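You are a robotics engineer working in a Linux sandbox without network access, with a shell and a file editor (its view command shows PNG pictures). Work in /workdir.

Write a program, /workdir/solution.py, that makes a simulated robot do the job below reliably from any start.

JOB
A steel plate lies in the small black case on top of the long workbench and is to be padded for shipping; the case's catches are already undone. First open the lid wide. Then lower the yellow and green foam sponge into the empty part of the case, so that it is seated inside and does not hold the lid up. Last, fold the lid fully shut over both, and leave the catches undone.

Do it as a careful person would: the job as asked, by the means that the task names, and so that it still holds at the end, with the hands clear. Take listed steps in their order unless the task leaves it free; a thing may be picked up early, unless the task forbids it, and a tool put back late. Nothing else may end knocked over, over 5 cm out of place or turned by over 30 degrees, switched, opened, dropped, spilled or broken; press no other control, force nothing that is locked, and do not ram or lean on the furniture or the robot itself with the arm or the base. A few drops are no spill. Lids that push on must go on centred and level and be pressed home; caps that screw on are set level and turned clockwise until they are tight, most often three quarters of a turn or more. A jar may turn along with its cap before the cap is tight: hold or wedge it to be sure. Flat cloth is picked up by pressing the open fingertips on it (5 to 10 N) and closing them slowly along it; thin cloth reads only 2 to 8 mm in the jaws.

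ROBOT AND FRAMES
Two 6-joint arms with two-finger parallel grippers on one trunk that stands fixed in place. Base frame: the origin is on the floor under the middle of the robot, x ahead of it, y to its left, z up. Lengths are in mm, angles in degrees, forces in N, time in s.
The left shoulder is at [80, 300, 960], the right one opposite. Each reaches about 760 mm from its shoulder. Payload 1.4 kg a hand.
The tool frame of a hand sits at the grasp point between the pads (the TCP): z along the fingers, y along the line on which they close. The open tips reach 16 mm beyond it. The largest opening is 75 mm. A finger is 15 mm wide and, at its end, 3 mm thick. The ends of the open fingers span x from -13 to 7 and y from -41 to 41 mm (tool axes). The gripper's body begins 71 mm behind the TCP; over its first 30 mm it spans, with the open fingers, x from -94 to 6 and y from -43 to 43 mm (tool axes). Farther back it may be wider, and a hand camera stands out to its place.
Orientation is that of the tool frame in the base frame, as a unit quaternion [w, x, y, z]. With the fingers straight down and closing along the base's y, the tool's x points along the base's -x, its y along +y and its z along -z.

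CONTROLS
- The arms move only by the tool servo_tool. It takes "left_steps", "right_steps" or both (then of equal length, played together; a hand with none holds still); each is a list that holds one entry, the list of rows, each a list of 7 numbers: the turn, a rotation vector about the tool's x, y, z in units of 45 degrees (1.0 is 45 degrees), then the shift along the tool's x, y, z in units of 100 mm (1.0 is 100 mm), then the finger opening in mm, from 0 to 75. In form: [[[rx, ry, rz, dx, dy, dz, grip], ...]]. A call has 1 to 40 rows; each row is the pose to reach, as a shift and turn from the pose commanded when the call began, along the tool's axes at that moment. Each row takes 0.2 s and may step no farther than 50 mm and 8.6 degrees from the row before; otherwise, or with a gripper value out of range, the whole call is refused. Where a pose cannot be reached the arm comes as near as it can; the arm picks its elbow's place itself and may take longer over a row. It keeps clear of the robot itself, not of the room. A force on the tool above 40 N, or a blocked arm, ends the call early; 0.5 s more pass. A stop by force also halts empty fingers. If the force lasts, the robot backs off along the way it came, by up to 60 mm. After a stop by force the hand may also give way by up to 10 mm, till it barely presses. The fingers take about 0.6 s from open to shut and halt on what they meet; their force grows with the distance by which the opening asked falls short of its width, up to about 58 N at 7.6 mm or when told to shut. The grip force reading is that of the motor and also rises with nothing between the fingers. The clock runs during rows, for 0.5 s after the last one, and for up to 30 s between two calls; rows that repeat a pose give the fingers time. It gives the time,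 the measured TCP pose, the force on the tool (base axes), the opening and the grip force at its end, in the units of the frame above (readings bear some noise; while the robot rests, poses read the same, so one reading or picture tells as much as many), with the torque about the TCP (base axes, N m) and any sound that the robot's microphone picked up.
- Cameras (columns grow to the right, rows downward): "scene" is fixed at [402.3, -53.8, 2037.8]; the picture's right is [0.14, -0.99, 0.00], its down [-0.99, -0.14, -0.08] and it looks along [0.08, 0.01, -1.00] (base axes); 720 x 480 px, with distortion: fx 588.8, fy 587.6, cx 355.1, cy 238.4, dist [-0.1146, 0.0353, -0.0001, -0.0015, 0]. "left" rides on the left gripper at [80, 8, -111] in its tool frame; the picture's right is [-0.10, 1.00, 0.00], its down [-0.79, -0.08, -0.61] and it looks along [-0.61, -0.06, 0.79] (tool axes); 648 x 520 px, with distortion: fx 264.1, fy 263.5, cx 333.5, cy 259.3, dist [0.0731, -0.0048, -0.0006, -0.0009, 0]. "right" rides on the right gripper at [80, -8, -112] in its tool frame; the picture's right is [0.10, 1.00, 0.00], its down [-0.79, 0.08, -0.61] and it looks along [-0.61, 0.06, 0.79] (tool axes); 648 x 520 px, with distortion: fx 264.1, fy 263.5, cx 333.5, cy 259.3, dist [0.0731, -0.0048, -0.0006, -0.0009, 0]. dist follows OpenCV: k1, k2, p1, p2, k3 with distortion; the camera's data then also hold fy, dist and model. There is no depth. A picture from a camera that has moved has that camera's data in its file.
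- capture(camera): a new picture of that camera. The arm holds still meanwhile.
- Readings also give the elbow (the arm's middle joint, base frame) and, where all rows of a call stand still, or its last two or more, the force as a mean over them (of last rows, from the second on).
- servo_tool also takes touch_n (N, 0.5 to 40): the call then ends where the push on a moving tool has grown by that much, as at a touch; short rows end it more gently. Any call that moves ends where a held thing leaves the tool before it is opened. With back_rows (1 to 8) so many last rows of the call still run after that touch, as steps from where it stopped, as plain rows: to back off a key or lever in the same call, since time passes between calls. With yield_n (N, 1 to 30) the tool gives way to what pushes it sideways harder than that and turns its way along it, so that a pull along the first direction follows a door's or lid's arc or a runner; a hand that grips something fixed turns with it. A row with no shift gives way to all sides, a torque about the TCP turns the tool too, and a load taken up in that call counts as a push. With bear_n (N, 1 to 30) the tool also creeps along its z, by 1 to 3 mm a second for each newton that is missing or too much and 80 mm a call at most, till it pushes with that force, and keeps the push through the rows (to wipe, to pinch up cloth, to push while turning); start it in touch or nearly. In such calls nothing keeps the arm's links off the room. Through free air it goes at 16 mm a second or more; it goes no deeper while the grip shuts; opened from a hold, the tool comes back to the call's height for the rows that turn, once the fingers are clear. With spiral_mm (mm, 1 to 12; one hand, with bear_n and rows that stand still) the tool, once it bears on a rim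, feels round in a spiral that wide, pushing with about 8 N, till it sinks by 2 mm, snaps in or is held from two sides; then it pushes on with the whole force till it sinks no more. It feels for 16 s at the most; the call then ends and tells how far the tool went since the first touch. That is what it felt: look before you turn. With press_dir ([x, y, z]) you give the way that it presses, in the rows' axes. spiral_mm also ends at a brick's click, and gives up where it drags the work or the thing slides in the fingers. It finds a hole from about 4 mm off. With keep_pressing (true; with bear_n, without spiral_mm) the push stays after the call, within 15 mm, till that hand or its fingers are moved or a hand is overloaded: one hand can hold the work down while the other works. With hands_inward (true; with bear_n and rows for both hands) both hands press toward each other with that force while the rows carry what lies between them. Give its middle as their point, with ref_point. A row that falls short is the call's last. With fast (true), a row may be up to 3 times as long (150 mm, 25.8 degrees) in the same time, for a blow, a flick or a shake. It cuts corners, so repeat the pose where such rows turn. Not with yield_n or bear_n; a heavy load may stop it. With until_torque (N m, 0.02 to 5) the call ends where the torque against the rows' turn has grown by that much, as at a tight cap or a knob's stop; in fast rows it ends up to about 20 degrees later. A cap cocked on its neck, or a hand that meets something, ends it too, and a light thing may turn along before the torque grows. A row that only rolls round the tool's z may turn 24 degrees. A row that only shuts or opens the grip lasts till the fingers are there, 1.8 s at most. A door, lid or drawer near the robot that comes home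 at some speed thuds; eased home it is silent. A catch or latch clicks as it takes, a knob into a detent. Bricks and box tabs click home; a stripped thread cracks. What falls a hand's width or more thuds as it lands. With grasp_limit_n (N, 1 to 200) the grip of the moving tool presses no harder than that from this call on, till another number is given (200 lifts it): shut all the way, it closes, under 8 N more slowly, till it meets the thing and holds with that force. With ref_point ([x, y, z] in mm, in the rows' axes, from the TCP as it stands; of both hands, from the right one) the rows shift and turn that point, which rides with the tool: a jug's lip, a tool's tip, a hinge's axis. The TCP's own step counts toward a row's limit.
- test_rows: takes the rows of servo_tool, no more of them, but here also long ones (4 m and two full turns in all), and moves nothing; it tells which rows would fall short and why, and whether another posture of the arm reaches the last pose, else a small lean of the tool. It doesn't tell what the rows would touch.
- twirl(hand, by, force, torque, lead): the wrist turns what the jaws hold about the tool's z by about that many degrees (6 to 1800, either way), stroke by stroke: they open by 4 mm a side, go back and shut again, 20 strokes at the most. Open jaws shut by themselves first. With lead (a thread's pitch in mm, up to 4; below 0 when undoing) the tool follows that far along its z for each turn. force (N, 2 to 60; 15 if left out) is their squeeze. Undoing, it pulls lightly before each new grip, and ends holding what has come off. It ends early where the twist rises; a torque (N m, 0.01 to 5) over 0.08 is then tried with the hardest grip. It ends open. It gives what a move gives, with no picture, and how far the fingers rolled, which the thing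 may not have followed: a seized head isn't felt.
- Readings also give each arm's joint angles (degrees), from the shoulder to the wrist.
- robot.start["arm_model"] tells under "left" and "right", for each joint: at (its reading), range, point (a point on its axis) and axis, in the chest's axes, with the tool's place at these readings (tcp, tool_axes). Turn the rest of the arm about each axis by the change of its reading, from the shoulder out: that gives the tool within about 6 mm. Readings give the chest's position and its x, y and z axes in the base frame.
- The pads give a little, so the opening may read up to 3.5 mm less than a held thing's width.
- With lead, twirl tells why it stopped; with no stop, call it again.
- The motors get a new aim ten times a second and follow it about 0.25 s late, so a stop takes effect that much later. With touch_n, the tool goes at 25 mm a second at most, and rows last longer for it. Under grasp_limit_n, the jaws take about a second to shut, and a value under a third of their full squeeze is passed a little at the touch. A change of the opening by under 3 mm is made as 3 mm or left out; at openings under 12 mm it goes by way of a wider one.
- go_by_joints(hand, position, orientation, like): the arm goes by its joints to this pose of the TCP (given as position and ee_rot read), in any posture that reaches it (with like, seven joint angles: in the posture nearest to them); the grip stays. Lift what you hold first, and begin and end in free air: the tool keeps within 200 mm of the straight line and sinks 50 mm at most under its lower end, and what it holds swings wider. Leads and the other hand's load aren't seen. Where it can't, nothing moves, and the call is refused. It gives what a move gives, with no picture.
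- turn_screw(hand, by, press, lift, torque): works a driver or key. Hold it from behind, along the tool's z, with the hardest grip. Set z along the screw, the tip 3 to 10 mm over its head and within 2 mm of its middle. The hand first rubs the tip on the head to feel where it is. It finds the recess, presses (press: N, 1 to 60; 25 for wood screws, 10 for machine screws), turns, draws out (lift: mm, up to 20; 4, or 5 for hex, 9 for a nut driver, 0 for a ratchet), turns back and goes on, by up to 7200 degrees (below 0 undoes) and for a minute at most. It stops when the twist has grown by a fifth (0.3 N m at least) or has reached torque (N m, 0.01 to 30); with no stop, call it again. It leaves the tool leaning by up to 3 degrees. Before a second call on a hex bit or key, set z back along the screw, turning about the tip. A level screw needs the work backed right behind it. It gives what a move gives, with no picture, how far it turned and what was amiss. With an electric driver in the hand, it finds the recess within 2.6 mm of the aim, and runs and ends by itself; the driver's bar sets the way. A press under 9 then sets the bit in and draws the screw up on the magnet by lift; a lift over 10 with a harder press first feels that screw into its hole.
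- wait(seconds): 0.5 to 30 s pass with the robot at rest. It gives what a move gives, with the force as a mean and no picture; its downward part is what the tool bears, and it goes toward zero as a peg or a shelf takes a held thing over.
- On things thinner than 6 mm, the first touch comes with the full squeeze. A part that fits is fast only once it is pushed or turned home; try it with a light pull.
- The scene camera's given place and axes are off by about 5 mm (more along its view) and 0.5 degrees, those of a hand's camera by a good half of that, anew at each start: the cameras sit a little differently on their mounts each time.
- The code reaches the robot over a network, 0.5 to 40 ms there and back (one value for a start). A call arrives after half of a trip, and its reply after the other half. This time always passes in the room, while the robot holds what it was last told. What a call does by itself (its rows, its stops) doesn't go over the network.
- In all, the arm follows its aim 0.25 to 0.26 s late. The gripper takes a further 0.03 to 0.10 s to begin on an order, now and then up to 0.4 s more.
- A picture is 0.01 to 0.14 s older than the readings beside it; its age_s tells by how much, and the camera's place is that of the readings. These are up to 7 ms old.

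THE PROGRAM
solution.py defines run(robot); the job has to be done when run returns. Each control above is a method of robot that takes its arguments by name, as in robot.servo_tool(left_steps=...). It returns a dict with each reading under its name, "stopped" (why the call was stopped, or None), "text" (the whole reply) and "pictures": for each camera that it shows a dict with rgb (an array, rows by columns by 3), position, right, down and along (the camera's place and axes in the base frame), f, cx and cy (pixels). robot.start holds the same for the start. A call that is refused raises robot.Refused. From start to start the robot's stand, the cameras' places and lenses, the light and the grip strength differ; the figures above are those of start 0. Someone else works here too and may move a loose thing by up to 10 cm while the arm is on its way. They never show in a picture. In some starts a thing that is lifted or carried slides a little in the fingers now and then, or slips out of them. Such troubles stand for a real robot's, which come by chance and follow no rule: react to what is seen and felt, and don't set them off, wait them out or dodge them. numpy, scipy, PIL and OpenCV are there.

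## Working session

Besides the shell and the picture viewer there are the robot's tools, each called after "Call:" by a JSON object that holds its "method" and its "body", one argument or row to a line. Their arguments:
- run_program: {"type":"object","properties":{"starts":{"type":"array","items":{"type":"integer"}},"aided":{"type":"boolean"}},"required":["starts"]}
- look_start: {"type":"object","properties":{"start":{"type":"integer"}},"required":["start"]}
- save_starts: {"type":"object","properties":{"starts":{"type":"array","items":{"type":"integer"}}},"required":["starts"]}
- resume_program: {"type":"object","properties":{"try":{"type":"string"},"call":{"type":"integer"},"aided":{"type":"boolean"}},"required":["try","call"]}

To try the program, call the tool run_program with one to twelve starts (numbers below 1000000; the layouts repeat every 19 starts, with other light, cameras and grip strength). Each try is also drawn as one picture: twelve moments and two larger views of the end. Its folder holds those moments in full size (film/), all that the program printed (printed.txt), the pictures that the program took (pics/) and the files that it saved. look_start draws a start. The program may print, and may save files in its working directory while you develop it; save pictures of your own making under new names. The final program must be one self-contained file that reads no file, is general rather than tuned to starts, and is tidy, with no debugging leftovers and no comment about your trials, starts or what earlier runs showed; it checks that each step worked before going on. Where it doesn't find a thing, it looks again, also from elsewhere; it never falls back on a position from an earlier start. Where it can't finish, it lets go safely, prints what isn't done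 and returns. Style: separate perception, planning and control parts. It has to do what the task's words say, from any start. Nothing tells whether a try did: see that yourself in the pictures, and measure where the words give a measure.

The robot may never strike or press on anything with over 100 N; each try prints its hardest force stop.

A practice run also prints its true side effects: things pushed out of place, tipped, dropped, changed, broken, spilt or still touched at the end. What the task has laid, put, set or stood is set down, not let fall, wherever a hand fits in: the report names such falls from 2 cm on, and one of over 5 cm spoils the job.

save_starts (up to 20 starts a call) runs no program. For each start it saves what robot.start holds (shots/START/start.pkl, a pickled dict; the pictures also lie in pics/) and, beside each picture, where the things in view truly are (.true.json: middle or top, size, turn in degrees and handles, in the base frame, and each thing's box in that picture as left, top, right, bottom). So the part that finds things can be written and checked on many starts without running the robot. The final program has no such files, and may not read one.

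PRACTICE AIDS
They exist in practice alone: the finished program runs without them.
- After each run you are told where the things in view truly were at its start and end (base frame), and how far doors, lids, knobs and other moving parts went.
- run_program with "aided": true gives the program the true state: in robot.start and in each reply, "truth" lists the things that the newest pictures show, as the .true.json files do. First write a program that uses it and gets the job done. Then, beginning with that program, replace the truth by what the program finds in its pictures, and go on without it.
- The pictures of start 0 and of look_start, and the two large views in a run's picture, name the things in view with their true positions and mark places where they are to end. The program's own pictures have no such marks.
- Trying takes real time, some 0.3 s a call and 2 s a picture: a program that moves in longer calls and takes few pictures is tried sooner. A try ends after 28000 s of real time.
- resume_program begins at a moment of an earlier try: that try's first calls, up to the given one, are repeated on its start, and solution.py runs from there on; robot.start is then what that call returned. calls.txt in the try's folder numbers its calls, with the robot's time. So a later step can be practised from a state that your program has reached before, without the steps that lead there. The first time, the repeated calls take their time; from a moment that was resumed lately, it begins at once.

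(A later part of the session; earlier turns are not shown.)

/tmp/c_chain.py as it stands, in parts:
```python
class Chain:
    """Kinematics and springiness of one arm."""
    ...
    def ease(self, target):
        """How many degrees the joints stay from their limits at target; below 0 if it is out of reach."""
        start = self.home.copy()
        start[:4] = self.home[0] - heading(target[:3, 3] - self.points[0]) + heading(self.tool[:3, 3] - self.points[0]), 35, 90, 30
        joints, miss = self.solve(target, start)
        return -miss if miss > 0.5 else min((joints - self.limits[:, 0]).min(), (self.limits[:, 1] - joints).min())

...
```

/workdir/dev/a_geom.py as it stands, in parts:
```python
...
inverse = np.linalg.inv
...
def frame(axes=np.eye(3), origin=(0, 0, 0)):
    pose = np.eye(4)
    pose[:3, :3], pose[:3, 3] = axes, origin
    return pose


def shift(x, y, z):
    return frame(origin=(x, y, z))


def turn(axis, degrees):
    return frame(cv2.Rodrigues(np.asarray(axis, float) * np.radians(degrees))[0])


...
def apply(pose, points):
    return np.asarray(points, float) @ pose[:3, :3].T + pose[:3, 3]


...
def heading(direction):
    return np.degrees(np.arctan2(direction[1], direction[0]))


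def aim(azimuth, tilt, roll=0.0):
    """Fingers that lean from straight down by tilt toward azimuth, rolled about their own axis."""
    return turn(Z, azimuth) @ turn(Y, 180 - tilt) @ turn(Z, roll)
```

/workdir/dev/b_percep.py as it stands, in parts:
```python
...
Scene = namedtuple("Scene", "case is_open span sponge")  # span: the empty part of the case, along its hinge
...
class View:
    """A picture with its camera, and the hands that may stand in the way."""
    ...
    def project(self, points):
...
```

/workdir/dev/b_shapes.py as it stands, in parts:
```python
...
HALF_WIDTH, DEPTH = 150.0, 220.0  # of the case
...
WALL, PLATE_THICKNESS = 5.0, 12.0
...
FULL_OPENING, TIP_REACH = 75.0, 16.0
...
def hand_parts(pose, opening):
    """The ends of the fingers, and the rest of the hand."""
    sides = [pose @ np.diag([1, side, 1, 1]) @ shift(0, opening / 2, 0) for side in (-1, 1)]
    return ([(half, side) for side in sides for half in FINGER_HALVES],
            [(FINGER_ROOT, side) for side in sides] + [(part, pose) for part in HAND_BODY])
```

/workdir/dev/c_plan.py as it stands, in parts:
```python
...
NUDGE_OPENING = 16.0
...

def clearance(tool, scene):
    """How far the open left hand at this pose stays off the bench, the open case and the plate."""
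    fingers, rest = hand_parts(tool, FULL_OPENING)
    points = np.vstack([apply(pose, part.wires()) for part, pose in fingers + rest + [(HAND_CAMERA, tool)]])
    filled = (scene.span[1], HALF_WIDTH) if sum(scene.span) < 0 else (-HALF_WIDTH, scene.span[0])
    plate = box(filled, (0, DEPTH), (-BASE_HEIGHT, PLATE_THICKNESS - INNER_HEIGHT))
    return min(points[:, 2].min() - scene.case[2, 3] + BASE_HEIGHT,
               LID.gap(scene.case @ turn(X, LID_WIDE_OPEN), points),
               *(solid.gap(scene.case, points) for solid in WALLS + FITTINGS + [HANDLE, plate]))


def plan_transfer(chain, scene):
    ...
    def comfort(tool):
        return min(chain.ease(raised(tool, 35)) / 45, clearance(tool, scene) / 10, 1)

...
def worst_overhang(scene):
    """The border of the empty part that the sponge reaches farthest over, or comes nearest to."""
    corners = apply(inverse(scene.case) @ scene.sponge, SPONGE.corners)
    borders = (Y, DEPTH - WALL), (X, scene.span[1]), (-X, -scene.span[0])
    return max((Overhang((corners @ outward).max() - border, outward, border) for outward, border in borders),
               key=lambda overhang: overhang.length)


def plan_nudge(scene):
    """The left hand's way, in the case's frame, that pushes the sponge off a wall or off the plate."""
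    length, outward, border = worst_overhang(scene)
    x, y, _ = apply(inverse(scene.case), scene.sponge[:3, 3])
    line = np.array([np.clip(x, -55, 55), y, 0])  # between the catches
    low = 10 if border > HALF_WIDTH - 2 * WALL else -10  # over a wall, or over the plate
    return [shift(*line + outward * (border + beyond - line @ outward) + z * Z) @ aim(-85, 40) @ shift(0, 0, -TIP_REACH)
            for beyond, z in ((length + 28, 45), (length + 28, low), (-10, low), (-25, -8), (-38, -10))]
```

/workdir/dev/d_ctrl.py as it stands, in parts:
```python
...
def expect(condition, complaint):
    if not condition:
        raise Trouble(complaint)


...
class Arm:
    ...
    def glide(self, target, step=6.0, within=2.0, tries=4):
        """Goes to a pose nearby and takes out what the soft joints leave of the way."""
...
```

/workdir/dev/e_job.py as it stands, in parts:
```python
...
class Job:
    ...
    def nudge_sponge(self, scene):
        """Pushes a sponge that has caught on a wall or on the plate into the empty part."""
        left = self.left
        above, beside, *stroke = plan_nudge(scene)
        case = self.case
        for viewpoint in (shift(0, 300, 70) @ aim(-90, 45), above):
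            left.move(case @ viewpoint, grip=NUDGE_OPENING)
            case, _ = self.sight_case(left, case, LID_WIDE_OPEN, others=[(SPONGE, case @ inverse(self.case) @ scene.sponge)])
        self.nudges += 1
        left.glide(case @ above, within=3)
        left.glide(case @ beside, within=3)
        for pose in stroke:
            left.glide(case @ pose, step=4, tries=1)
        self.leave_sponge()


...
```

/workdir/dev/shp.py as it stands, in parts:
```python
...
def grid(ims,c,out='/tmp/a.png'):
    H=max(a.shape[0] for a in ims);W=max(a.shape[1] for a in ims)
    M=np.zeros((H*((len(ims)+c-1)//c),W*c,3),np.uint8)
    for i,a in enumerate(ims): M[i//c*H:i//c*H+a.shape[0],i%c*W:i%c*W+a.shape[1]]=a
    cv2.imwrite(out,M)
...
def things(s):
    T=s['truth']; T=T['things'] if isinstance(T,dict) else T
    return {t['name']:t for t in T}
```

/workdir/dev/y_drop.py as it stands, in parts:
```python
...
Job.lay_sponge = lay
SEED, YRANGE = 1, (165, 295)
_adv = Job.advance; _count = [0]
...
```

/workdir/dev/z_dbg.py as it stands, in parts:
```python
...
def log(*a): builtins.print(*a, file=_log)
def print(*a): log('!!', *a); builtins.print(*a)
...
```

```bash
cd /workdir; python3 - <<'E'
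p='dev/c_plan.py'; s=open(p).read()
s=s.replace('''def clearance(tool, scene):
    """How far the open left hand at this pose stays off the bench, the open case and the plate."""
    fingers, rest = hand_parts(tool, FULL_OPENING)''','''def clearance(tool, opening, scene):
    """How far the left hand at this pose stays off the bench, the open case and the plate."""
    fingers, rest = hand_parts(tool, opening)''')
s=s.replace("clearance(tool, scene) / 10","clearance(tool, FULL_OPENING, scene) / 10")
a=s.index("def plan_nudge")
s=s[:a]+'''def plan_nudge(chain, scene):
    """The left hand's way, in the case's frame, that pushes the sponge off a wall or off the plate; None if it has none."""
    def comfort(way):
        return min(min(chain.ease(tool) / 45, clearance(tool, NUDGE_OPENING, scene) / 10) for tool in scene.case @ way)

    length, outward, border = worst_overhang(scene)
    x, y, _ = apply(inverse(scene.case), scene.sponge[:3, 3])
    line = np.array([np.clip(x, -50, 50), min(y, 180), 0])  # between the catches, within the front wall
    low = 10 if border > HALF_WIDTH - 2 * WALL else -10  # over a wall, or over the plate
    tips = [shift(*line + outward * (border + beyond - line @ outward) + z * Z)
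            for beyond, z in ((length + 28, 40), (length + 28, low), (-10, low), (-25, -8), (-38, -10))]
    way = max((tips @ aim(azimuth, tilt) @ shift(0, 0, -TIP_REACH)
               for azimuth, tilt in product((-90, -75, -105), (40, 46, 52))), key=comfort)
    return list(way) if comfort(way) > 0 else None
'''
open(p,'w').write(s)
p='dev/e_job.py'; s=open(p).read()
s=s.replace('''        above, beside, *stroke = plan_nudge(scene)
        case = self.case
''','''        self.nudges += 1
        case, way = self.case, plan_nudge(left.chain, scene)
        expect(way, "the sponge has caught where the hand can't push it")
        above, beside, *stroke = way
''').replace('''        self.nudges += 1
        left.glide(case @ above''','''        left.glide(case @ above''')
open(p,'w').write(s)
E
cat > dev/w12.py <<'E'
exec(open('/workdir/dev/shp.py').read())
for f in ('c_plan.py','c_chain.py'): exec(open('/workdir/dev/'+f).read())
s=pickle.load(open('shots/0/start.pkl','rb'))
ch=Chain(s['arm_model']['left'], frame(np.transpose(s["chest axes"]), s["chest position"]))
for O in ((632,-167),(632,-217),(582,-117)):
    C=shift(*O,958)@turn(Z,28)
    for x,y in ((-20,160),(-20,190),(-20,210),(0,150),(40,150),(-60,190),(-125,150),(-20,100)):
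        sc=Scene(C,True,(-145,9),C@shift(x,y,-17)@turn(Z,-85)); t=time.time()
        w=plan_nudge(ch,sc)
        print(O,x,y,worst_overhang(sc).outward, None if w is None else (round(heading(w[0][:3,2])),round(np.degrees(np.arccos(-w[0][2,2]))),[round(ch.ease(C@p)) for p in w],[round(clearance(C@p,16,sc)) for p in w]),round(time.time()-t,1))
E
python3 dev/w12.py
```

```text
(632, -167) -20 160 [1. 0. 0.] (-90, 52, [32, 51, 61, 62, 63], [35, 7, 7, 13, 7]) 0.4
(632, -167) -20 190 [0. 1. 0.] (-90, 40, [38, 45, 40, 43, 41], [43, 16, 6, 7, 13]) 0.2
(632, -167) -20 210 [0. 1. 0.] (-90, 40, [39, 46, 40, 43, 41], [43, 26, 6, 7, 13]) 0.2
(632, -167) 0 150 [1. 0. 0.] (-75, 52, [35, 52, 69, 70, 71], [35, 7, 7, 14, 8]) 0.5
(632, -167) 40 150 [1. 0. 0.] None 0.6
(632, -167) -60 190 [0. 1. 0.] (-90, 40, [42, 48, 44, 47, 46], [22, 15, 6, 7, 8]) 0.2
(632, -167) -125 150 [-1. -0. -0.] (-90, 40, [42, 49, 46, 49, 48], [36, 24, 6, 10, 17]) 0.2
(632, -167) -20 100 [1. 0. 0.] None 0.7
(632, -217) -20 160 [1. 0. 0.] (-75, 52, [32, 50, 62, 65, 68], [36, 7, 7, 14, 12]) 0.5
(632, -217) -20 190 [0. 1. 0.] (-90, 40, [38, 45, 36, 38, 33], [43, 16, 6, 7, 13]) 0.2
(632, -217) -20 210 [0. 1. 0.] (-90, 40, [40, 47, 36, 38, 33], [43, 26, 6, 7, 13]) 0.2
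(632, -217) 0 150 [1. 0. 0.] None 0.6
(632, -217) 40 150 [1. 0. 0.] None 0.6
(632, -217) -60 190 [0. 1. 0.] (-90, 40, [41, 48, 41, 43, 40], [22, 15, 6, 7, 8]) 0.2
(632, -217) -125 150 [-1. -0. -0.] (-90, 40, [33, 42, 38, 42, 41], [36, 24, 6, 10, 17]) 0.2
(632, -217) -20 100 [1. 0. 0.] None 0.8
(582, -117) -20 160 [1. 0. 0.] (-75, 40, [37, 50, 54, 55, 57], [39, 7, 7, 14, 21]) 0.2
(582, -117) -20 190 [0. 1. 0.] (-90, 40, [41, 48, 48, 51, 51], [43, 16, 6, 7, 13]) 0.2
(582, -117) -20 210 [0. 1. 0.] (-90, 40, [41, 47, 48, 51, 51], [43, 26, 6, 7, 13]) 0.2
(582, -117) 0 150 [1. 0. 0.] (-75, 40, [32, 46, 53, 54, 56], [46, 7, 7, 14, 13]) 0.3
(582, -117) 40 150 [1. 0. 0.] (-75, 46, [39, 53, 65, 66, 67], [35, 7, 7, 14, 13]) 0.3
(582, -117) -60 190 [0. 1. 0.] (-90, 40, [44, 50, 50, 54, 54], [22, 15, 6, 7, 8]) 0.2
(582, -117) -125 150 [-1. -0. -0.] (-90, 40, [49, 56, 54, 57, 57], [36, 24, 6, 10, 17]) 0.2
(582, -117) -20 100 [1. 0. 0.] (-90, 46, [21, 45, 53, 55, 57], [35, 6, 6, 8, 6]) 0.3
```

```bash
cd /workdir; python3 - <<'E'
p='dev/c_plan.py'; s=open(p).read()
s=s.replace("min(y, 180), 0])","min(y + 10, 180), 0])").replace("product((-90, -75, -105), (40, 46, 52))","product((-90, -75, -105, -60), (40, 46, 52, 56))").replace("((length + 28, 40),","((length + 28, 32),")
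open(p,'w').write(s)
E
python3 dev/w12.py | cut -c1-110; sed -i 's/SEED, YRANGE = 1, (165, 295)/SEED, YRANGE = 2, (160, 245)/' dev/y_drop.py; dev/mkd.sh z_dbg.py y_drop.py
```

```text
(632, -167) -20 160 [1. 0. 0.] (-75, 46, [38, 52, 58, 59, 61], [28, 7, 7, 13, 11]) 0.5
(632, -167) -20 190 [0. 1. 0.] (-90, 40, [40, 45, 40, 43, 41], [35, 16, 6, 7, 13]) 0.3
(632, -167) -20 210 [0. 1. 0.] (-90, 40, [41, 46, 40, 43, 41], [35, 26, 6, 7, 13]) 0.3
(632, -167) 0 150 [1. 0. 0.] (-60, 46, [25, 45, 59, 60, 61], [33, 7, 7, 8, 8]) 0.6
(632, -167) 40 150 [1. 0. 0.] (-75, 56, [38, 51, 74, 75, 76], [26, 2, 6, 10, 9]) 0.7
(632, -167) -60 190 [0. 1. 0.] (-90, 40, [43, 48, 44, 47, 46], [18, 15, 6, 7, 8]) 0.4
(632, -167) -125 150 [-1. -0. -0.] (-90, 40, [45, 50, 47, 50, 49], [28, 24, 6, 10, 15]) 0.3
(632, -167) -20 100 [1. 0. 0.] None 0.9
(632, -217) -20 160 [1. 0. 0.] (-75, 52, [43, 55, 66, 69, 70], [27, 7, 7, 10, 8]) 0.7
(632, -217) -20 190 [0. 1. 0.] (-90, 40, [40, 45, 36, 38, 33], [35, 16, 6, 7, 13]) 0.4
(632, -217) -20 210 [0. 1. 0.] (-90, 40, [42, 47, 36, 38, 33], [35, 26, 6, 7, 13]) 0.4
(632, -217) 0 150 [1. 0. 0.] (-75, 52, [22, 43, 62, 65, 68], [33, 5, 7, 14, 12]) 0.8
(632, -217) 40 150 [1. 0. 0.] (-60, 56, [29, 45, 71, 73, 75], [26, 2, 6, 1, 1]) 0.9
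(632, -217) -60 190 [0. 1. 0.] (-90, 40, [43, 48, 41, 43, 40], [18, 15, 6, 7, 8]) 0.4
(632, -217) -125 150 [-1. -0. -0.] (-90, 40, [38, 44, 41, 44, 44], [28, 24, 6, 10, 15]) 0.3
(632, -217) -20 100 [1. 0. 0.] None 1.2
(582, -117) -20 160 [1. 0. 0.] (-75, 40, [41, 51, 55, 56, 57], [29, 7, 7, 14, 15]) 0.4
(582, -117) -20 190 [0. 1. 0.] (-90, 40, [43, 48, 48, 51, 51], [35, 16, 6, 7, 13]) 0.4
(582, -117) -20 210 [0. 1. 0.] (-90, 40, [42, 47, 48, 51, 51], [35, 26, 6, 7, 13]) 0.4
(582, -117) 0 150 [1. 0. 0.] (-75, 40, [36, 47, 54, 55, 57], [36, 7, 7, 14, 21]) 0.4
(582, -117) 40 150 [1. 0. 0.] (-60, 40, [34, 46, 57, 57, 58], [33, 7, 7, 15, 13]) 0.4
(582, -117) -60 190 [0. 1. 0.] (-90, 40, [45, 50, 50, 54, 54], [18, 15, 6, 7, 8]) 0.4
(582, -117) -125 150 [-1. -0. -0.] (-90, 40, [52, 57, 55, 58, 57], [28, 24, 6, 10, 15]) 0.3
(582, -117) -20 100 [1. 0. 0.] (-90, 46, [35, 47, 54, 56, 58], [27, 6, 7, 12, 8]) 0.4
```

Call:
{"method": "run_program", "body": {
  "starts": [0,1,2,3,4,5],
  "aided": true
}}

```text
start 0: the program ran to its end; ended at 197 s after 109 calls; force stops 0; side effects: none; picture: runs/026_start0/film.png
truly, at the start (base frame, mm): small socket case lid middle [580.0, -70.0, 969.0], turned to -0.0 degrees (shut 0.0, open 105.0); sponge middle [470.0, 140.0, 936.0]; oily rag middle [518.0, 280.0, 924.0], its own corners [[613.0, 382.0, 923.0], [417.0, 376.0, 925.0], [422.0, 179.0, 924.0], [619.0, 182.0, 923.0]], 100% lying open; small socket case right catch middle [428.0, 4.0, 953.0], turned to 80.0 degrees (shut 0.0, open 80.0); bench mat middle [492.0, -601.0, 920.0], its own corners [[624.0, -347.0, 923.0], [376.0, -347.0, 903.0], [377.0, -847.0, 892.0], [617.0, -848.0, 923.0]], 96% lying open; small socket case middle [571.0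, -53.0, 939.0], turned -152.0 degrees; small socket case left catch middle [603.0, 97.0, 953.0], turned to 80.0 degrees (shut 0.0, open 80.0); steel plate middle [641.0, -38.0, 931.0], turned -62.0 degrees; nailer case left catch middle [546.0, -181.0, 540.0], turned to -0.0 degrees (shut 0.0, open 80.0); nailer case right catch middle [546.0, -459.0, 540.0], turned to -0.0 degrees (shut 0.0, open 80.0)
truly, at the end (base frame, mm): small socket case lid middle [650.0, -202.0, 1061.0], turned to 105.0 degrees (shut 0.0, open 105.0); sponge middle [468.0, -63.0, 958.0]; small socket case top [580.0, -70.0, 925.0], turned -152.0 degrees; oily rag middle [518.0, 280.0, 924.0], its own corners [[613.0, 382.0, 923.0], [417.0, 376.0, 925.0], [422.0, 179.0, 924.0], [619.0, 182.0, 923.0]], 100% lying open; bench mat middle [492.0, -601.0, 920.0], its own corners [[624.0, -347.0, 923.0], [376.0, -347.0, 903.0], [377.0, -847.0, 892.0], [617.0, -848.0, 923.0]], 96% lying open; small socket case right catch middle [428.0, 4.0, 953.0], turned to 80.0 degrees (shut 0.0, open 80.0)
truly, parts that move: small socket case lid turns from 0 (shut) to 105 (open) degrees: -0 at the start, -0 to 105 on the way, 105 at the end; small socket case right catch turns from 0 (shut) to 80 (open) degrees: 80 at the start, 80 to 80 on the way, 80 at the end; small socket case left catch turns from 0 (shut) to 80 (open) degrees: 80 at the start, 80 to 80 on the way, 80 at the end; nailer case left catch turns from 0 (shut) to 80 (open) degrees: -0 at the start, -0 to -0 on the way, -0 at the end; nailer case right catch turns from 0 (shut) to 80 (open) degrees: -0 at the start, -0 to -0 on the way, -0 at the end; palm sander switch turns from 0 (shut) to 50 (open) degrees: -0 at the start, -0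 to -0 on the way, -0 at the end
Starting the step over: staged drop.
Starting the step over: the case, the plate or the sponge is not to be seen.
Starting the step over: the case, the plate or the sponge is not to be seen.

start 1: the program ran to its end; ended at 141 s after 78 calls; force stops 0; side effects: none; picture: runs/026_start1/film.png
truly, at the start (base frame, mm): small socket case lid middle [580.0, -120.0, 969.0], turned to -0.0 degrees (shut 0.0, open 105.0); sponge middle [470.0, 90.0, 936.0]; oily rag middle [518.0, 230.0, 924.0], its own corners [[613.0, 332.0, 923.0], [417.0, 326.0, 925.0], [422.0, 129.0, 924.0], [619.0, 132.0, 923.0]], 100% lying open; small socket case right catch middle [428.0, -46.0, 953.0], turned to 80.0 degrees (shut 0.0, open 80.0); small socket case middle [571.0, -103.0, 939.0], turned -152.0 degrees; small socket case left catch middle [603.0, 47.0, 953.0], turned to 80.0 degrees (shut 0.0, open 80.0); bench mat middle [492.0, -651.0, 920.0], its own corners [[624.0, -397.0, 923.0], [376.0, -397.0, 903.0], [377.0, -897.0, 892.0], [617.0, -898.0, 923.0]], 96% lying open; steel plate middle [641.0, -88.0, 931.0], turned -62.0 degrees; nailer case left catch middle [546.0, -231.0, 540.0], turned to -0.0 degrees (shut 0.0, open 80.0)
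truly, at the end (base frame, mm): small socket case lid middle [650.0, -252.0, 1061.0], turned to 105.0 degrees (shut 0.0, open 105.0); sponge middle [502.0, -112.0, 941.0]; small socket case top [580.0, -120.0, 925.0], turned -152.0 degrees; oily rag middle [518.0, 230.0, 924.0], its own corners [[613.0, 332.0, 923.0], [417.0, 326.0, 925.0], [422.0, 129.0, 924.0], [619.0, 132.0, 923.0]], 100% lying open; bench mat middle [492.0, -651.0, 920.0], its own corners [[624.0, -397.0, 923.0], [376.0, -397.0, 903.0], [377.0, -897.0, 892.0], [617.0, -898.0, 923.0]], 96% lying open; small socket case right catch middle [428.0, -46.0, 953.0], turned to 80.0 degrees (shut 0.0, open 80.0); small socket case middle [571.0, -103.0, 939.0], turned -152.0 degrees
truly, parts that move: small socket case lid turns from 0 (shut) to 105 (open) degrees: -0 at the start, -0 to 105 on the way, 105 at the end; small socket case right catch turns from 0 (shut) to 80 (open) degrees: 80 at the start, 80 to 80 on the way, 80 at the end; small socket case left catch turns from 0 (shut) to 80 (open) degrees: 80 at the start, 80 to 80 on the way, 80 at the end; nailer case left catch turns from 0 (shut) to 80 (open) degrees: -0 at the start, -0 to -0 on the way, -0 at the end; palm sander switch turns from 0 (shut) to 50 (open) degrees: -0 at the start, -0 to -0 on the way, -0 at the end; sander pad turns from 0 (shut) to 360 (open) degrees: 0 at the start, 0 to 0 on the way, 0 at the end
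Starting the step over: staged drop.

start 2: the program ran to its end; ended at 170 s after 64 calls; force stops 0; side effects: none; picture: runs/026_start2/film.png
truly, at the start (base frame, mm): small socket case lid middle [530.0, -20.0, 969.0], turned to -0.0 degrees (shut 0.0, open 105.0); sponge middle [420.0, 190.0, 936.0]; oily rag middle [468.0, 330.0, 924.0], its own corners [[563.0, 432.0, 923.0], [367.0, 426.0, 925.0], [372.0, 229.0, 924.0], [569.0, 232.0, 923.0]], 100% lying open; bench mat middle [442.0, -551.0, 920.0], its own corners [[574.0, -297.0, 923.0], [326.0, -297.0, 903.0], [327.0, -797.0, 892.0], [567.0, -798.0, 923.0]], 96% lying open; small socket case right catch middle [378.0, 54.0, 953.0], turned to 80.0 degrees (shut 0.0, open 80.0); small socket case left catch middle [553.0, 147.0, 953.0], turned to 80.0 degrees (shut 0.0, open 80.0); small socket case middle [521.0, -3.0, 939.0], turned -152.0 degrees; paper cut list middle [710.0, 360.0, 920.0], its own corners [[787.0, 519.0, 920.0], [575.0, 474.0, 920.0], [633.0, 201.0, 920.0], [845.0, 246.0, 920.0]], 100% lying open
truly, at the end (base frame, mm): small socket case lid middle [600.0, -152.0, 1061.0], turned to 105.0 degrees (shut 0.0, open 105.0); sponge middle [465.0, 66.0, 974.0]; small socket case top [530.0, -20.0, 925.0], turned -152.0 degrees; oily rag middle [468.0, 330.0, 924.0], its own corners [[563.0, 432.0, 923.0], [367.0, 426.0, 925.0], [372.0, 229.0, 924.0], [569.0, 232.0, 923.0]], 100% lying open; bench mat middle [442.0, -551.0, 920.0], its own corners [[574.0, -297.0, 923.0], [326.0, -297.0, 903.0], [327.0, -797.0, 892.0], [567.0, -798.0, 923.0]], 96% lying open; small socket case right catch middle [378.0, 54.0, 953.0], turned to 80.0 degrees (shut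 0.0, open 80.0); small socket case left catch middle [553.0, 147.0, 953.0], turned to 80.0 degrees (shut 0.0, open 80.0); palm sander switch middle [520.0, 764.0, 1022.0], turned to -0.0 degrees (shut 0.0, open 50.0)
truly, parts that move: small socket case lid turns from 0 (shut) to 105 (open) degrees: -0 at the start, -0 to 105 on the way, 105 at the end; small socket case right catch turns from 0 (shut) to 80 (open) degrees: 80 at the start, 80 to 80 on the way, 80 at the end; small socket case left catch turns from 0 (shut) to 80 (open) degrees: 80 at the start, 80 to 80 on the way, 80 at the end; palm sander switch turns from 0 (shut) to 50 (open) degrees: -0 at the start, -0 to -0 on the way, -0 at the end
Starting the step over: staged drop.
Starting the step over: the sponge lies where the hand can't take it.
Starting the step over: the sponge lies where the hand can't take it.
Starting the step over: the sponge lies where the hand can't take it.
Starting the step over: the sponge lies where the hand can't take it.

start 3: the program ran to its end; ended at 171 s after 95 calls; force stops 0; side effects: none; picture: runs/026_start3/film.png
truly, at the start (base frame, mm): small socket case lid middle [580.0, -70.0, 969.0], turned to -0.0 degrees (shut 0.0, open 105.0); sponge middle [470.0, 140.0, 936.0]; oily rag middle [518.0, 280.0, 924.0], its own corners [[613.0, 382.0, 923.0], [417.0, 376.0, 925.0], [422.0, 179.0, 924.0], [619.0, 182.0, 923.0]], 100% lying open; small socket case right catch middle [428.0, 4.0, 953.0], turned to 80.0 degrees (shut 0.0, open 80.0); bench mat middle [492.0, -601.0, 920.0], its own corners [[624.0, -347.0, 923.0], [376.0, -347.0, 903.0], [377.0, -847.0, 892.0], [617.0, -848.0, 923.0]], 96% lying open; small socket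 case middle [571.0, -53.0, 939.0], turned -152.0 degrees; small socket case left catch middle [603.0, 97.0, 953.0], turned to 80.0 degrees (shut 0.0, open 80.0); steel plate middle [641.0, -38.0, 931.0], turned -62.0 degrees; nailer case left catch middle [546.0, -181.0, 540.0], turned to -0.0 degrees (shut 0.0, open 80.0); nailer case right catch middle [546.0, -459.0, 540.0], turned to -0.0 degrees (shut 0.0, open 80.0)
truly, at the end (base frame, mm): small socket case lid middle [650.0, -202.0, 1061.0], turned to 105.0 degrees (shut 0.0, open 105.0); sponge middle [508.0, -100.0, 941.0]; small socket case top [580.0, -70.0, 925.0], turned -152.0 degrees; oily rag middle [518.0, 280.0, 924.0], its own corners [[613.0, 382.0, 923.0], [417.0, 376.0, 925.0], [422.0, 179.0, 924.0], [619.0, 182.0, 923.0]], 100% lying open; bench mat middle [492.0, -601.0, 920.0], its own corners [[624.0, -347.0, 923.0], [376.0, -347.0, 903.0], [377.0, -847.0, 892.0], [617.0, -848.0, 923.0]], 96% lying open; small socket case right catch middle [428.0, 4.0, 953.0], turned to 80.0 degrees (shut 0.0, open 80.0); palm sander switch middle [570.0, 714.0, 1022.0], turned to -0.0 degrees (shut 0.0, open 50.0); small socket case left catch middle [603.0, 97.0, 953.0], turned to 80.0 degrees (shut 0.0, open 80.0)
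truly, parts that move: small socket case lid turns from 0 (shut) to 105 (open) degrees: -0 at the start, -0 to 105 on the way, 105 at the end; small socket case right catch turns from 0 (shut) to 80 (open) degrees: 80 at the start, 80 to 80 on the way, 80 at the end; small socket case left catch turns from 0 (shut) to 80 (open) degrees: 80 at the start, 80 to 80 on the way, 80 at the end; nailer case left catch turns from 0 (shut) to 80 (open) degrees: -0 at the start, -0 to -0 on the way, -0 at the end; nailer case right catch turns from 0 (shut) to 80 (open) degrees: -0 at the start, -0 to -0 on the way, -0 at the end; palm sander switch turns from 0 (shut) to 50 (open) degrees: -0 at the start, -0 to -0 on the way, -0 at the end
Starting the step over: staged drop.

start 4: the program ran to its end; ended at 144 s after 79 calls; force stops 0; side effects: none; picture: runs/026_start4/film.png
truly, at the start (base frame, mm): small socket case lid middle [580.0, -120.0, 969.0], turned to -0.0 degrees (shut 0.0, open 105.0); sponge middle [470.0, 90.0, 936.0]; oily rag middle [518.0, 230.0, 924.0], its own corners [[613.0, 332.0, 923.0], [417.0, 326.0, 925.0], [422.0, 129.0, 924.0], [619.0, 132.0, 923.0]], 100% lying open; small socket case right catch middle [428.0, -46.0, 953.0], turned to 80.0 degrees (shut 0.0, open 80.0); small socket case middle [571.0, -103.0, 939.0], turned -152.0 degrees; small socket case left catch middle [603.0, 47.0, 953.0], turned to 80.0 degrees (shut 0.0, open 80.0); bench mat middle [492.0, -651.0, 920.0], its own corners [[624.0, -397.0, 923.0], [376.0, -397.0, 903.0], [377.0, -897.0, 892.0], [617.0, -898.0, 923.0]], 96% lying open; steel plate middle [641.0, -88.0, 931.0], turned -62.0 degrees; nailer case left catch middle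 [546.0, -231.0, 540.0], turned to -0.0 degrees (shut 0.0, open 80.0)
truly, at the end (base frame, mm): small socket case lid middle [650.0, -252.0, 1061.0], turned to 105.0 degrees (shut 0.0, open 105.0); sponge middle [543.0, -104.0, 941.0]; small socket case top [580.0, -120.0, 925.0], turned -152.0 degrees; oily rag middle [518.0, 230.0, 924.0], its own corners [[613.0, 332.0, 923.0], [417.0, 326.0, 925.0], [422.0, 129.0, 924.0], [619.0, 132.0, 923.0]], 100% lying open; bench mat middle [492.0, -651.0, 920.0], its own corners [[624.0, -397.0, 923.0], [376.0, -397.0, 903.0], [377.0, -897.0, 892.0], [617.0, -898.0, 923.0]], 96% lying open; small socket case right catch middle [428.0, -46.0, 953.0], turned to 80.0 degrees (shut 0.0, open 80.0); small socket case middle [571.0, -103.0, 939.0], turned -152.0 degrees
truly, parts that move: small socket case lid turns from 0 (shut) to 105 (open) degrees: -0 at the start, -0 to 105 on the way, 105 at the end; small socket case right catch turns from 0 (shut) to 80 (open) degrees: 80 at the start, 80 to 80 on the way, 80 at the end; small socket case left catch turns from 0 (shut) to 80 (open) degrees: 80 at the start, 80 to 80 on the way, 80 at the end; nailer case left catch turns from 0 (shut) to 80 (open) degrees: -0 at the start, -0 to -0 on the way, -0 at the end; palm sander switch turns from 0 (shut) to 50 (open) degrees: -0 at the start, -0 to -0 on the way, -0 at the end; sander pad turns from 0 (shut) to 360 (open) degrees: 0 at the start, 0 to 0 on the way, 0 at the end
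Starting the step over: staged drop.

start 5: the program ran to its end; ended at 171 s after 64 calls; force stops 0; side effects: none; picture: runs/026_start5/film.png
truly, at the start (base frame, mm): small socket case lid middle [530.0, -20.0, 969.0], turned to -0.0 degrees (shut 0.0, open 105.0); sponge middle [420.0, 190.0, 936.0]; oily rag middle [468.0, 330.0, 924.0], its own corners [[563.0, 432.0, 923.0], [367.0, 426.0, 925.0], [372.0, 229.0, 924.0], [569.0, 232.0, 923.0]], 100% lying open; bench mat middle [442.0, -551.0, 920.0], its own corners [[574.0, -297.0, 923.0], [326.0, -297.0, 903.0], [327.0, -797.0, 892.0], [567.0, -798.0, 923.0]], 96% lying open; small socket case right catch middle [378.0, 54.0, 953.0], turned to 80.0 degrees (shut 0.0, open 80.0); small socket case left catch middle [553.0, 147.0, 953.0], turned to 80.0 degrees (shut 0.0, open 80.0); small socket case middle [521.0, -3.0, 939.0], turned -152.0 degrees; steel plate middle [591.0, 12.0, 931.0], turned -62.0 degrees; paper cut list middle [710.0, 360.0, 920.0], its own corners [[787.0, 519.0, 920.0], [575.0, 474.0, 920.0], [633.0, 201.0, 920.0], [845.0, 246.0, 920.0]], 100% lying open
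truly, at the end (base frame, mm): small socket case lid middle [600.0, -152.0, 1061.0], turned to 105.0 degrees (shut 0.0, open 105.0); sponge middle [459.0, 72.0, 973.0]; small socket case top [530.0, -20.0, 925.0], turned -152.0 degrees; oily rag middle [468.0, 330.0, 924.0], its own corners [[563.0, 432.0, 923.0], [367.0, 426.0, 925.0], [372.0, 229.0, 924.0], [569.0, 232.0, 923.0]], 100% lying open; bench mat middle [442.0, -551.0, 920.0], its own corners [[574.0, -297.0, 923.0], [326.0, -297.0, 903.0], [327.0, -797.0, 892.0], [567.0, -798.0, 923.0]], 96% lying open; small socket case right catch middle [378.0, 54.0, 953.0], turned to 80.0 degrees (shut 0.0, open 80.0); small socket case left catch middle [553.0, 147.0, 953.0], turned to 80.0 degrees (shut 0.0, open 80.0)
truly, parts that move: small socket case lid turns from 0 (shut) to 105 (open) degrees: -0 at the start, -0 to 105 on the way, 105 at the end; small socket case right catch turns from 0 (shut) to 80 (open) degrees: 80 at the start, 80 to 80 on the way, 80 at the end; small socket case left catch turns from 0 (shut) to 80 (open) degrees: 80 at the start, 80 to 80 on the way, 80 at the end; palm sander switch turns from 0 (shut) to 50 (open) degrees: -0 at the start, -0 to -0 on the way, -0 at the end
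Starting the step over: staged drop.
Starting the step over: the sponge lies where the hand can't take it.
Starting the step over: the sponge lies where the hand can't take it.
Starting the step over: the sponge lies where the hand can't take it.
Starting the step over: the sponge lies where the hand can't take it.
```

```bash
cd /workdir; cat > dev/aft.sh <<'E'
#!/bin/bash
sed -n '/STAGED/,$p' /workdir/runs/$1/log.txt | grep -v fit_sponge | grep -v ' r \[' | cut -c1-135 | sed 's/ lid=105//; s/ case=.*//' | uniq | sed -n "$2"
E
chmod +x dev/aft.sh; dev/aft.sh 026_start0 '1p;7,32p'; for n in 1 3 4; do echo; grep -E "STAGED|overhang|plan_tr" runs/026_start$n/log.txt | uniq; done; dev/aft.sh 026_start2 '1p;6,9p'
cat > dev/w13.py <<'E'
exec(open('/workdir/dev/shp.py').read())
import sys
ims=[]
for spec in sys.argv[1:]:
    d,k=spec.split(':'); f=sorted(glob.glob(f'runs/{d}/snap*_scene.pkl'))[int(k)]
    s=pickle.load(open(f,'rb')); v=View(s['pictures']['scene'])
    T=things(s); c=v.project(np.array(T['sponge']['centre'],float)).astype(int)
    ims.append(cv2.resize(v.rgb[max(c[1]-65,0):c[1]+65,c[0]-65:c[0]+65,::-1],(300,300),interpolation=cv2.INTER_CUBIC))
grid(ims,4)
E
python3 dev/w13.py 026_start0:2 026_start0:-1 026_start2:-1 026_start5:-1
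```

```text
!! STAGED DROP at y 208
    find_case [ 641.  -170.7  945. ] 28.0 ang 105 m 0.92
    worst_overhang 22 [1. 0. 0.] at [ -6.5 185.1 -17. ]
#64 t116.0 l [ 497   97 1028] e[-1  3  0] 0.6 g17.9/0.1 el73 sp=[533,-6,966],y24,p-1,r3
    track_case [-0.2 -1.   4.3] [-2.   0.   0.9] ang 105.0 m 0.98 tcp [  1.3 303.8  65.9]
#66 t117.9 l [ 599   22 1012] e[1 1 4] 0.8 g14.9/0.0 el40 sp=[533,-6,966],y24,p-1,r3
    track_case [-10.1  -1.5   3.8] [-1.5 -0.9  1.2] ang 105.0 m 0.93 tcp [ 64.2 186.1  43.7]
#68 t120.2 l [587  21 998] e[ 1  1 -9] 1.3 g14.9/0.0 el51 sp=[533,-6,966],y24,p-1,r3
#69 t121.3 l [ 588   20 1017] e[ 1  1 -1] 0.1 g14.9/0.1 el48 sp=[533,-6,966],y24,p-1,r3
#70 t122.2 l [ 587   20 1012] e[ 0  1 -2] 0.5 g14.9/0.0 el48 sp=[533,-6,966],y24,p-1,r3
#71 t124.5 l [592  16 973] e[ 4 -1  2] 0.5 g14.9/0.0 el59 sp=[534,-8,968],y23,p-12,r4
#72 t125.5 l [590  17 973] e[ 4 -1  4] 1.1 g14.9/0.1 el62 sp=[533,-8,967],y22,p-10,r3
#73 t126.4 l [590  17 972] e[ 6 -2  5] 1.5 g14.9/0.0 el63 sp=[533,-8,967],y22,p-10,r3
#74 t130.3 l [541 -11 973] e[10  0  7] 2.2 g14.9/0.1 el76 sp=[486,-31,961],y22,p-5,r12
#75 t132.0 l [522 -21 973] e[ 9 -2  8] 2.0 g14.9/0.1 el80 sp=[467,-41,961],y21,p-6,r12
#76 t133.3 l [512 -26 973] e[ 9 -2  9] 2.3 g14.9/0.0 el82 sp=[457,-46,961],y21,p-5,r12
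#77 t136.0 l [ 464    0 1022] e[ 3 -2 -2] 0.2 g14.9/0.1 el86 sp=[467,-47,960],y63,p15,r5
#78 t140.6 l [ 271  399 1014] e[ 1 -1 -1] 0.3 g75.0/0.1 el107 sp=[464,-49,960],y66,p17,r4
    find_case [ 639.8 -170.   948.1] 28.0 ang 105 m 0.95
    worst_overhang 13 [0. 1. 0.] at [-90.7 175.6 -16.9]
#80 t145.4 l [ 498   96 1028] e[0 1 0] 0.6 g18.0/0.1 el74 sp=[464,-49,960],y66,p17,r4
    track_case [-3.5 -2.4  5.5] [-1.9 -0.4  1.7] ang 105.0 m 0.90 tcp [  4.9 301.4  64.7]
#82 t147.2 l [ 466   39 1006] e[-2  1 -3] 0.6 g15.0/0.1 el77 sp=[464,-49,960],y66,p17,r4
    track_case [-4.3  1.9  0.3] [-0.   0.3  0.3] ang 105.0 m 0.82 tcp [-48.  264.1  40.9]
#84 t149.2 l [ 466   39 1007] e[ 1  1 -6] 0.5 g15.0/0.0 el77 sp=[464,-49,960],y66,p17,r4
#85 t150.1 l [ 465   38 1008] e[ 2 -1 -7] 0.6 g15.0/0.1 el77 sp=[464,-49,960],y66,p17,r4
#86 t151.6 l [461  39 989] e[ 0 -1 -5] 0.8 g15.0/0.0 el82 sp=[464,-49,960],y66,p17,r4

    plan_transfer grip [-20.    0.   11.5] tilt 48 bed [-68. 143. -17.] -92
!! STAGED DROP at y 184
    worst_overhang -1 [1. 0. 0.] at [-23.4 161.4 -17. ]
    worst_overhang -7 [0. 1. 0.] at [-61.4 154.4 -16.9]

    plan_transfer grip [-20.    0.   11.5] tilt 44 bed [-68. 143. -17.] -82
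!! STAGED DROP at y 198
    worst_overhang 21 [0. 1. 0.] at [ -5.9 189.1 -16.9]
    worst_overhang 12 [1. 0. 0.] at [-27.6 125.9 -16.9]
    worst_overhang -24 [-1. -0. -0.] at [-75.4 114.3 -16.9]

    plan_transfer grip [-20.    0.   11.5] tilt 48 bed [-68. 143. -17.] -92
!! STAGED DROP at y 188
    worst_overhang 6 [0. 1. 0.] at [-23.5 174.1 -16.9]
    worst_overhang -12 [1. 0. 0.] at [-26.1 138.7 -16.9]
!! STAGED DROP at y 222
#58 t99.4 l [ 274  399 1018] e[ 4 -1  3] 1.2 g75.1/0.2 el106 sp=[465,66,974],y37,p0,r0
    find_case [ 586.9 -118.5  944.8] 28.0 ang 105 m 0.86
    plan_transfer None
!! Starting the step over: the sponge lies where the hand can't take it.
```

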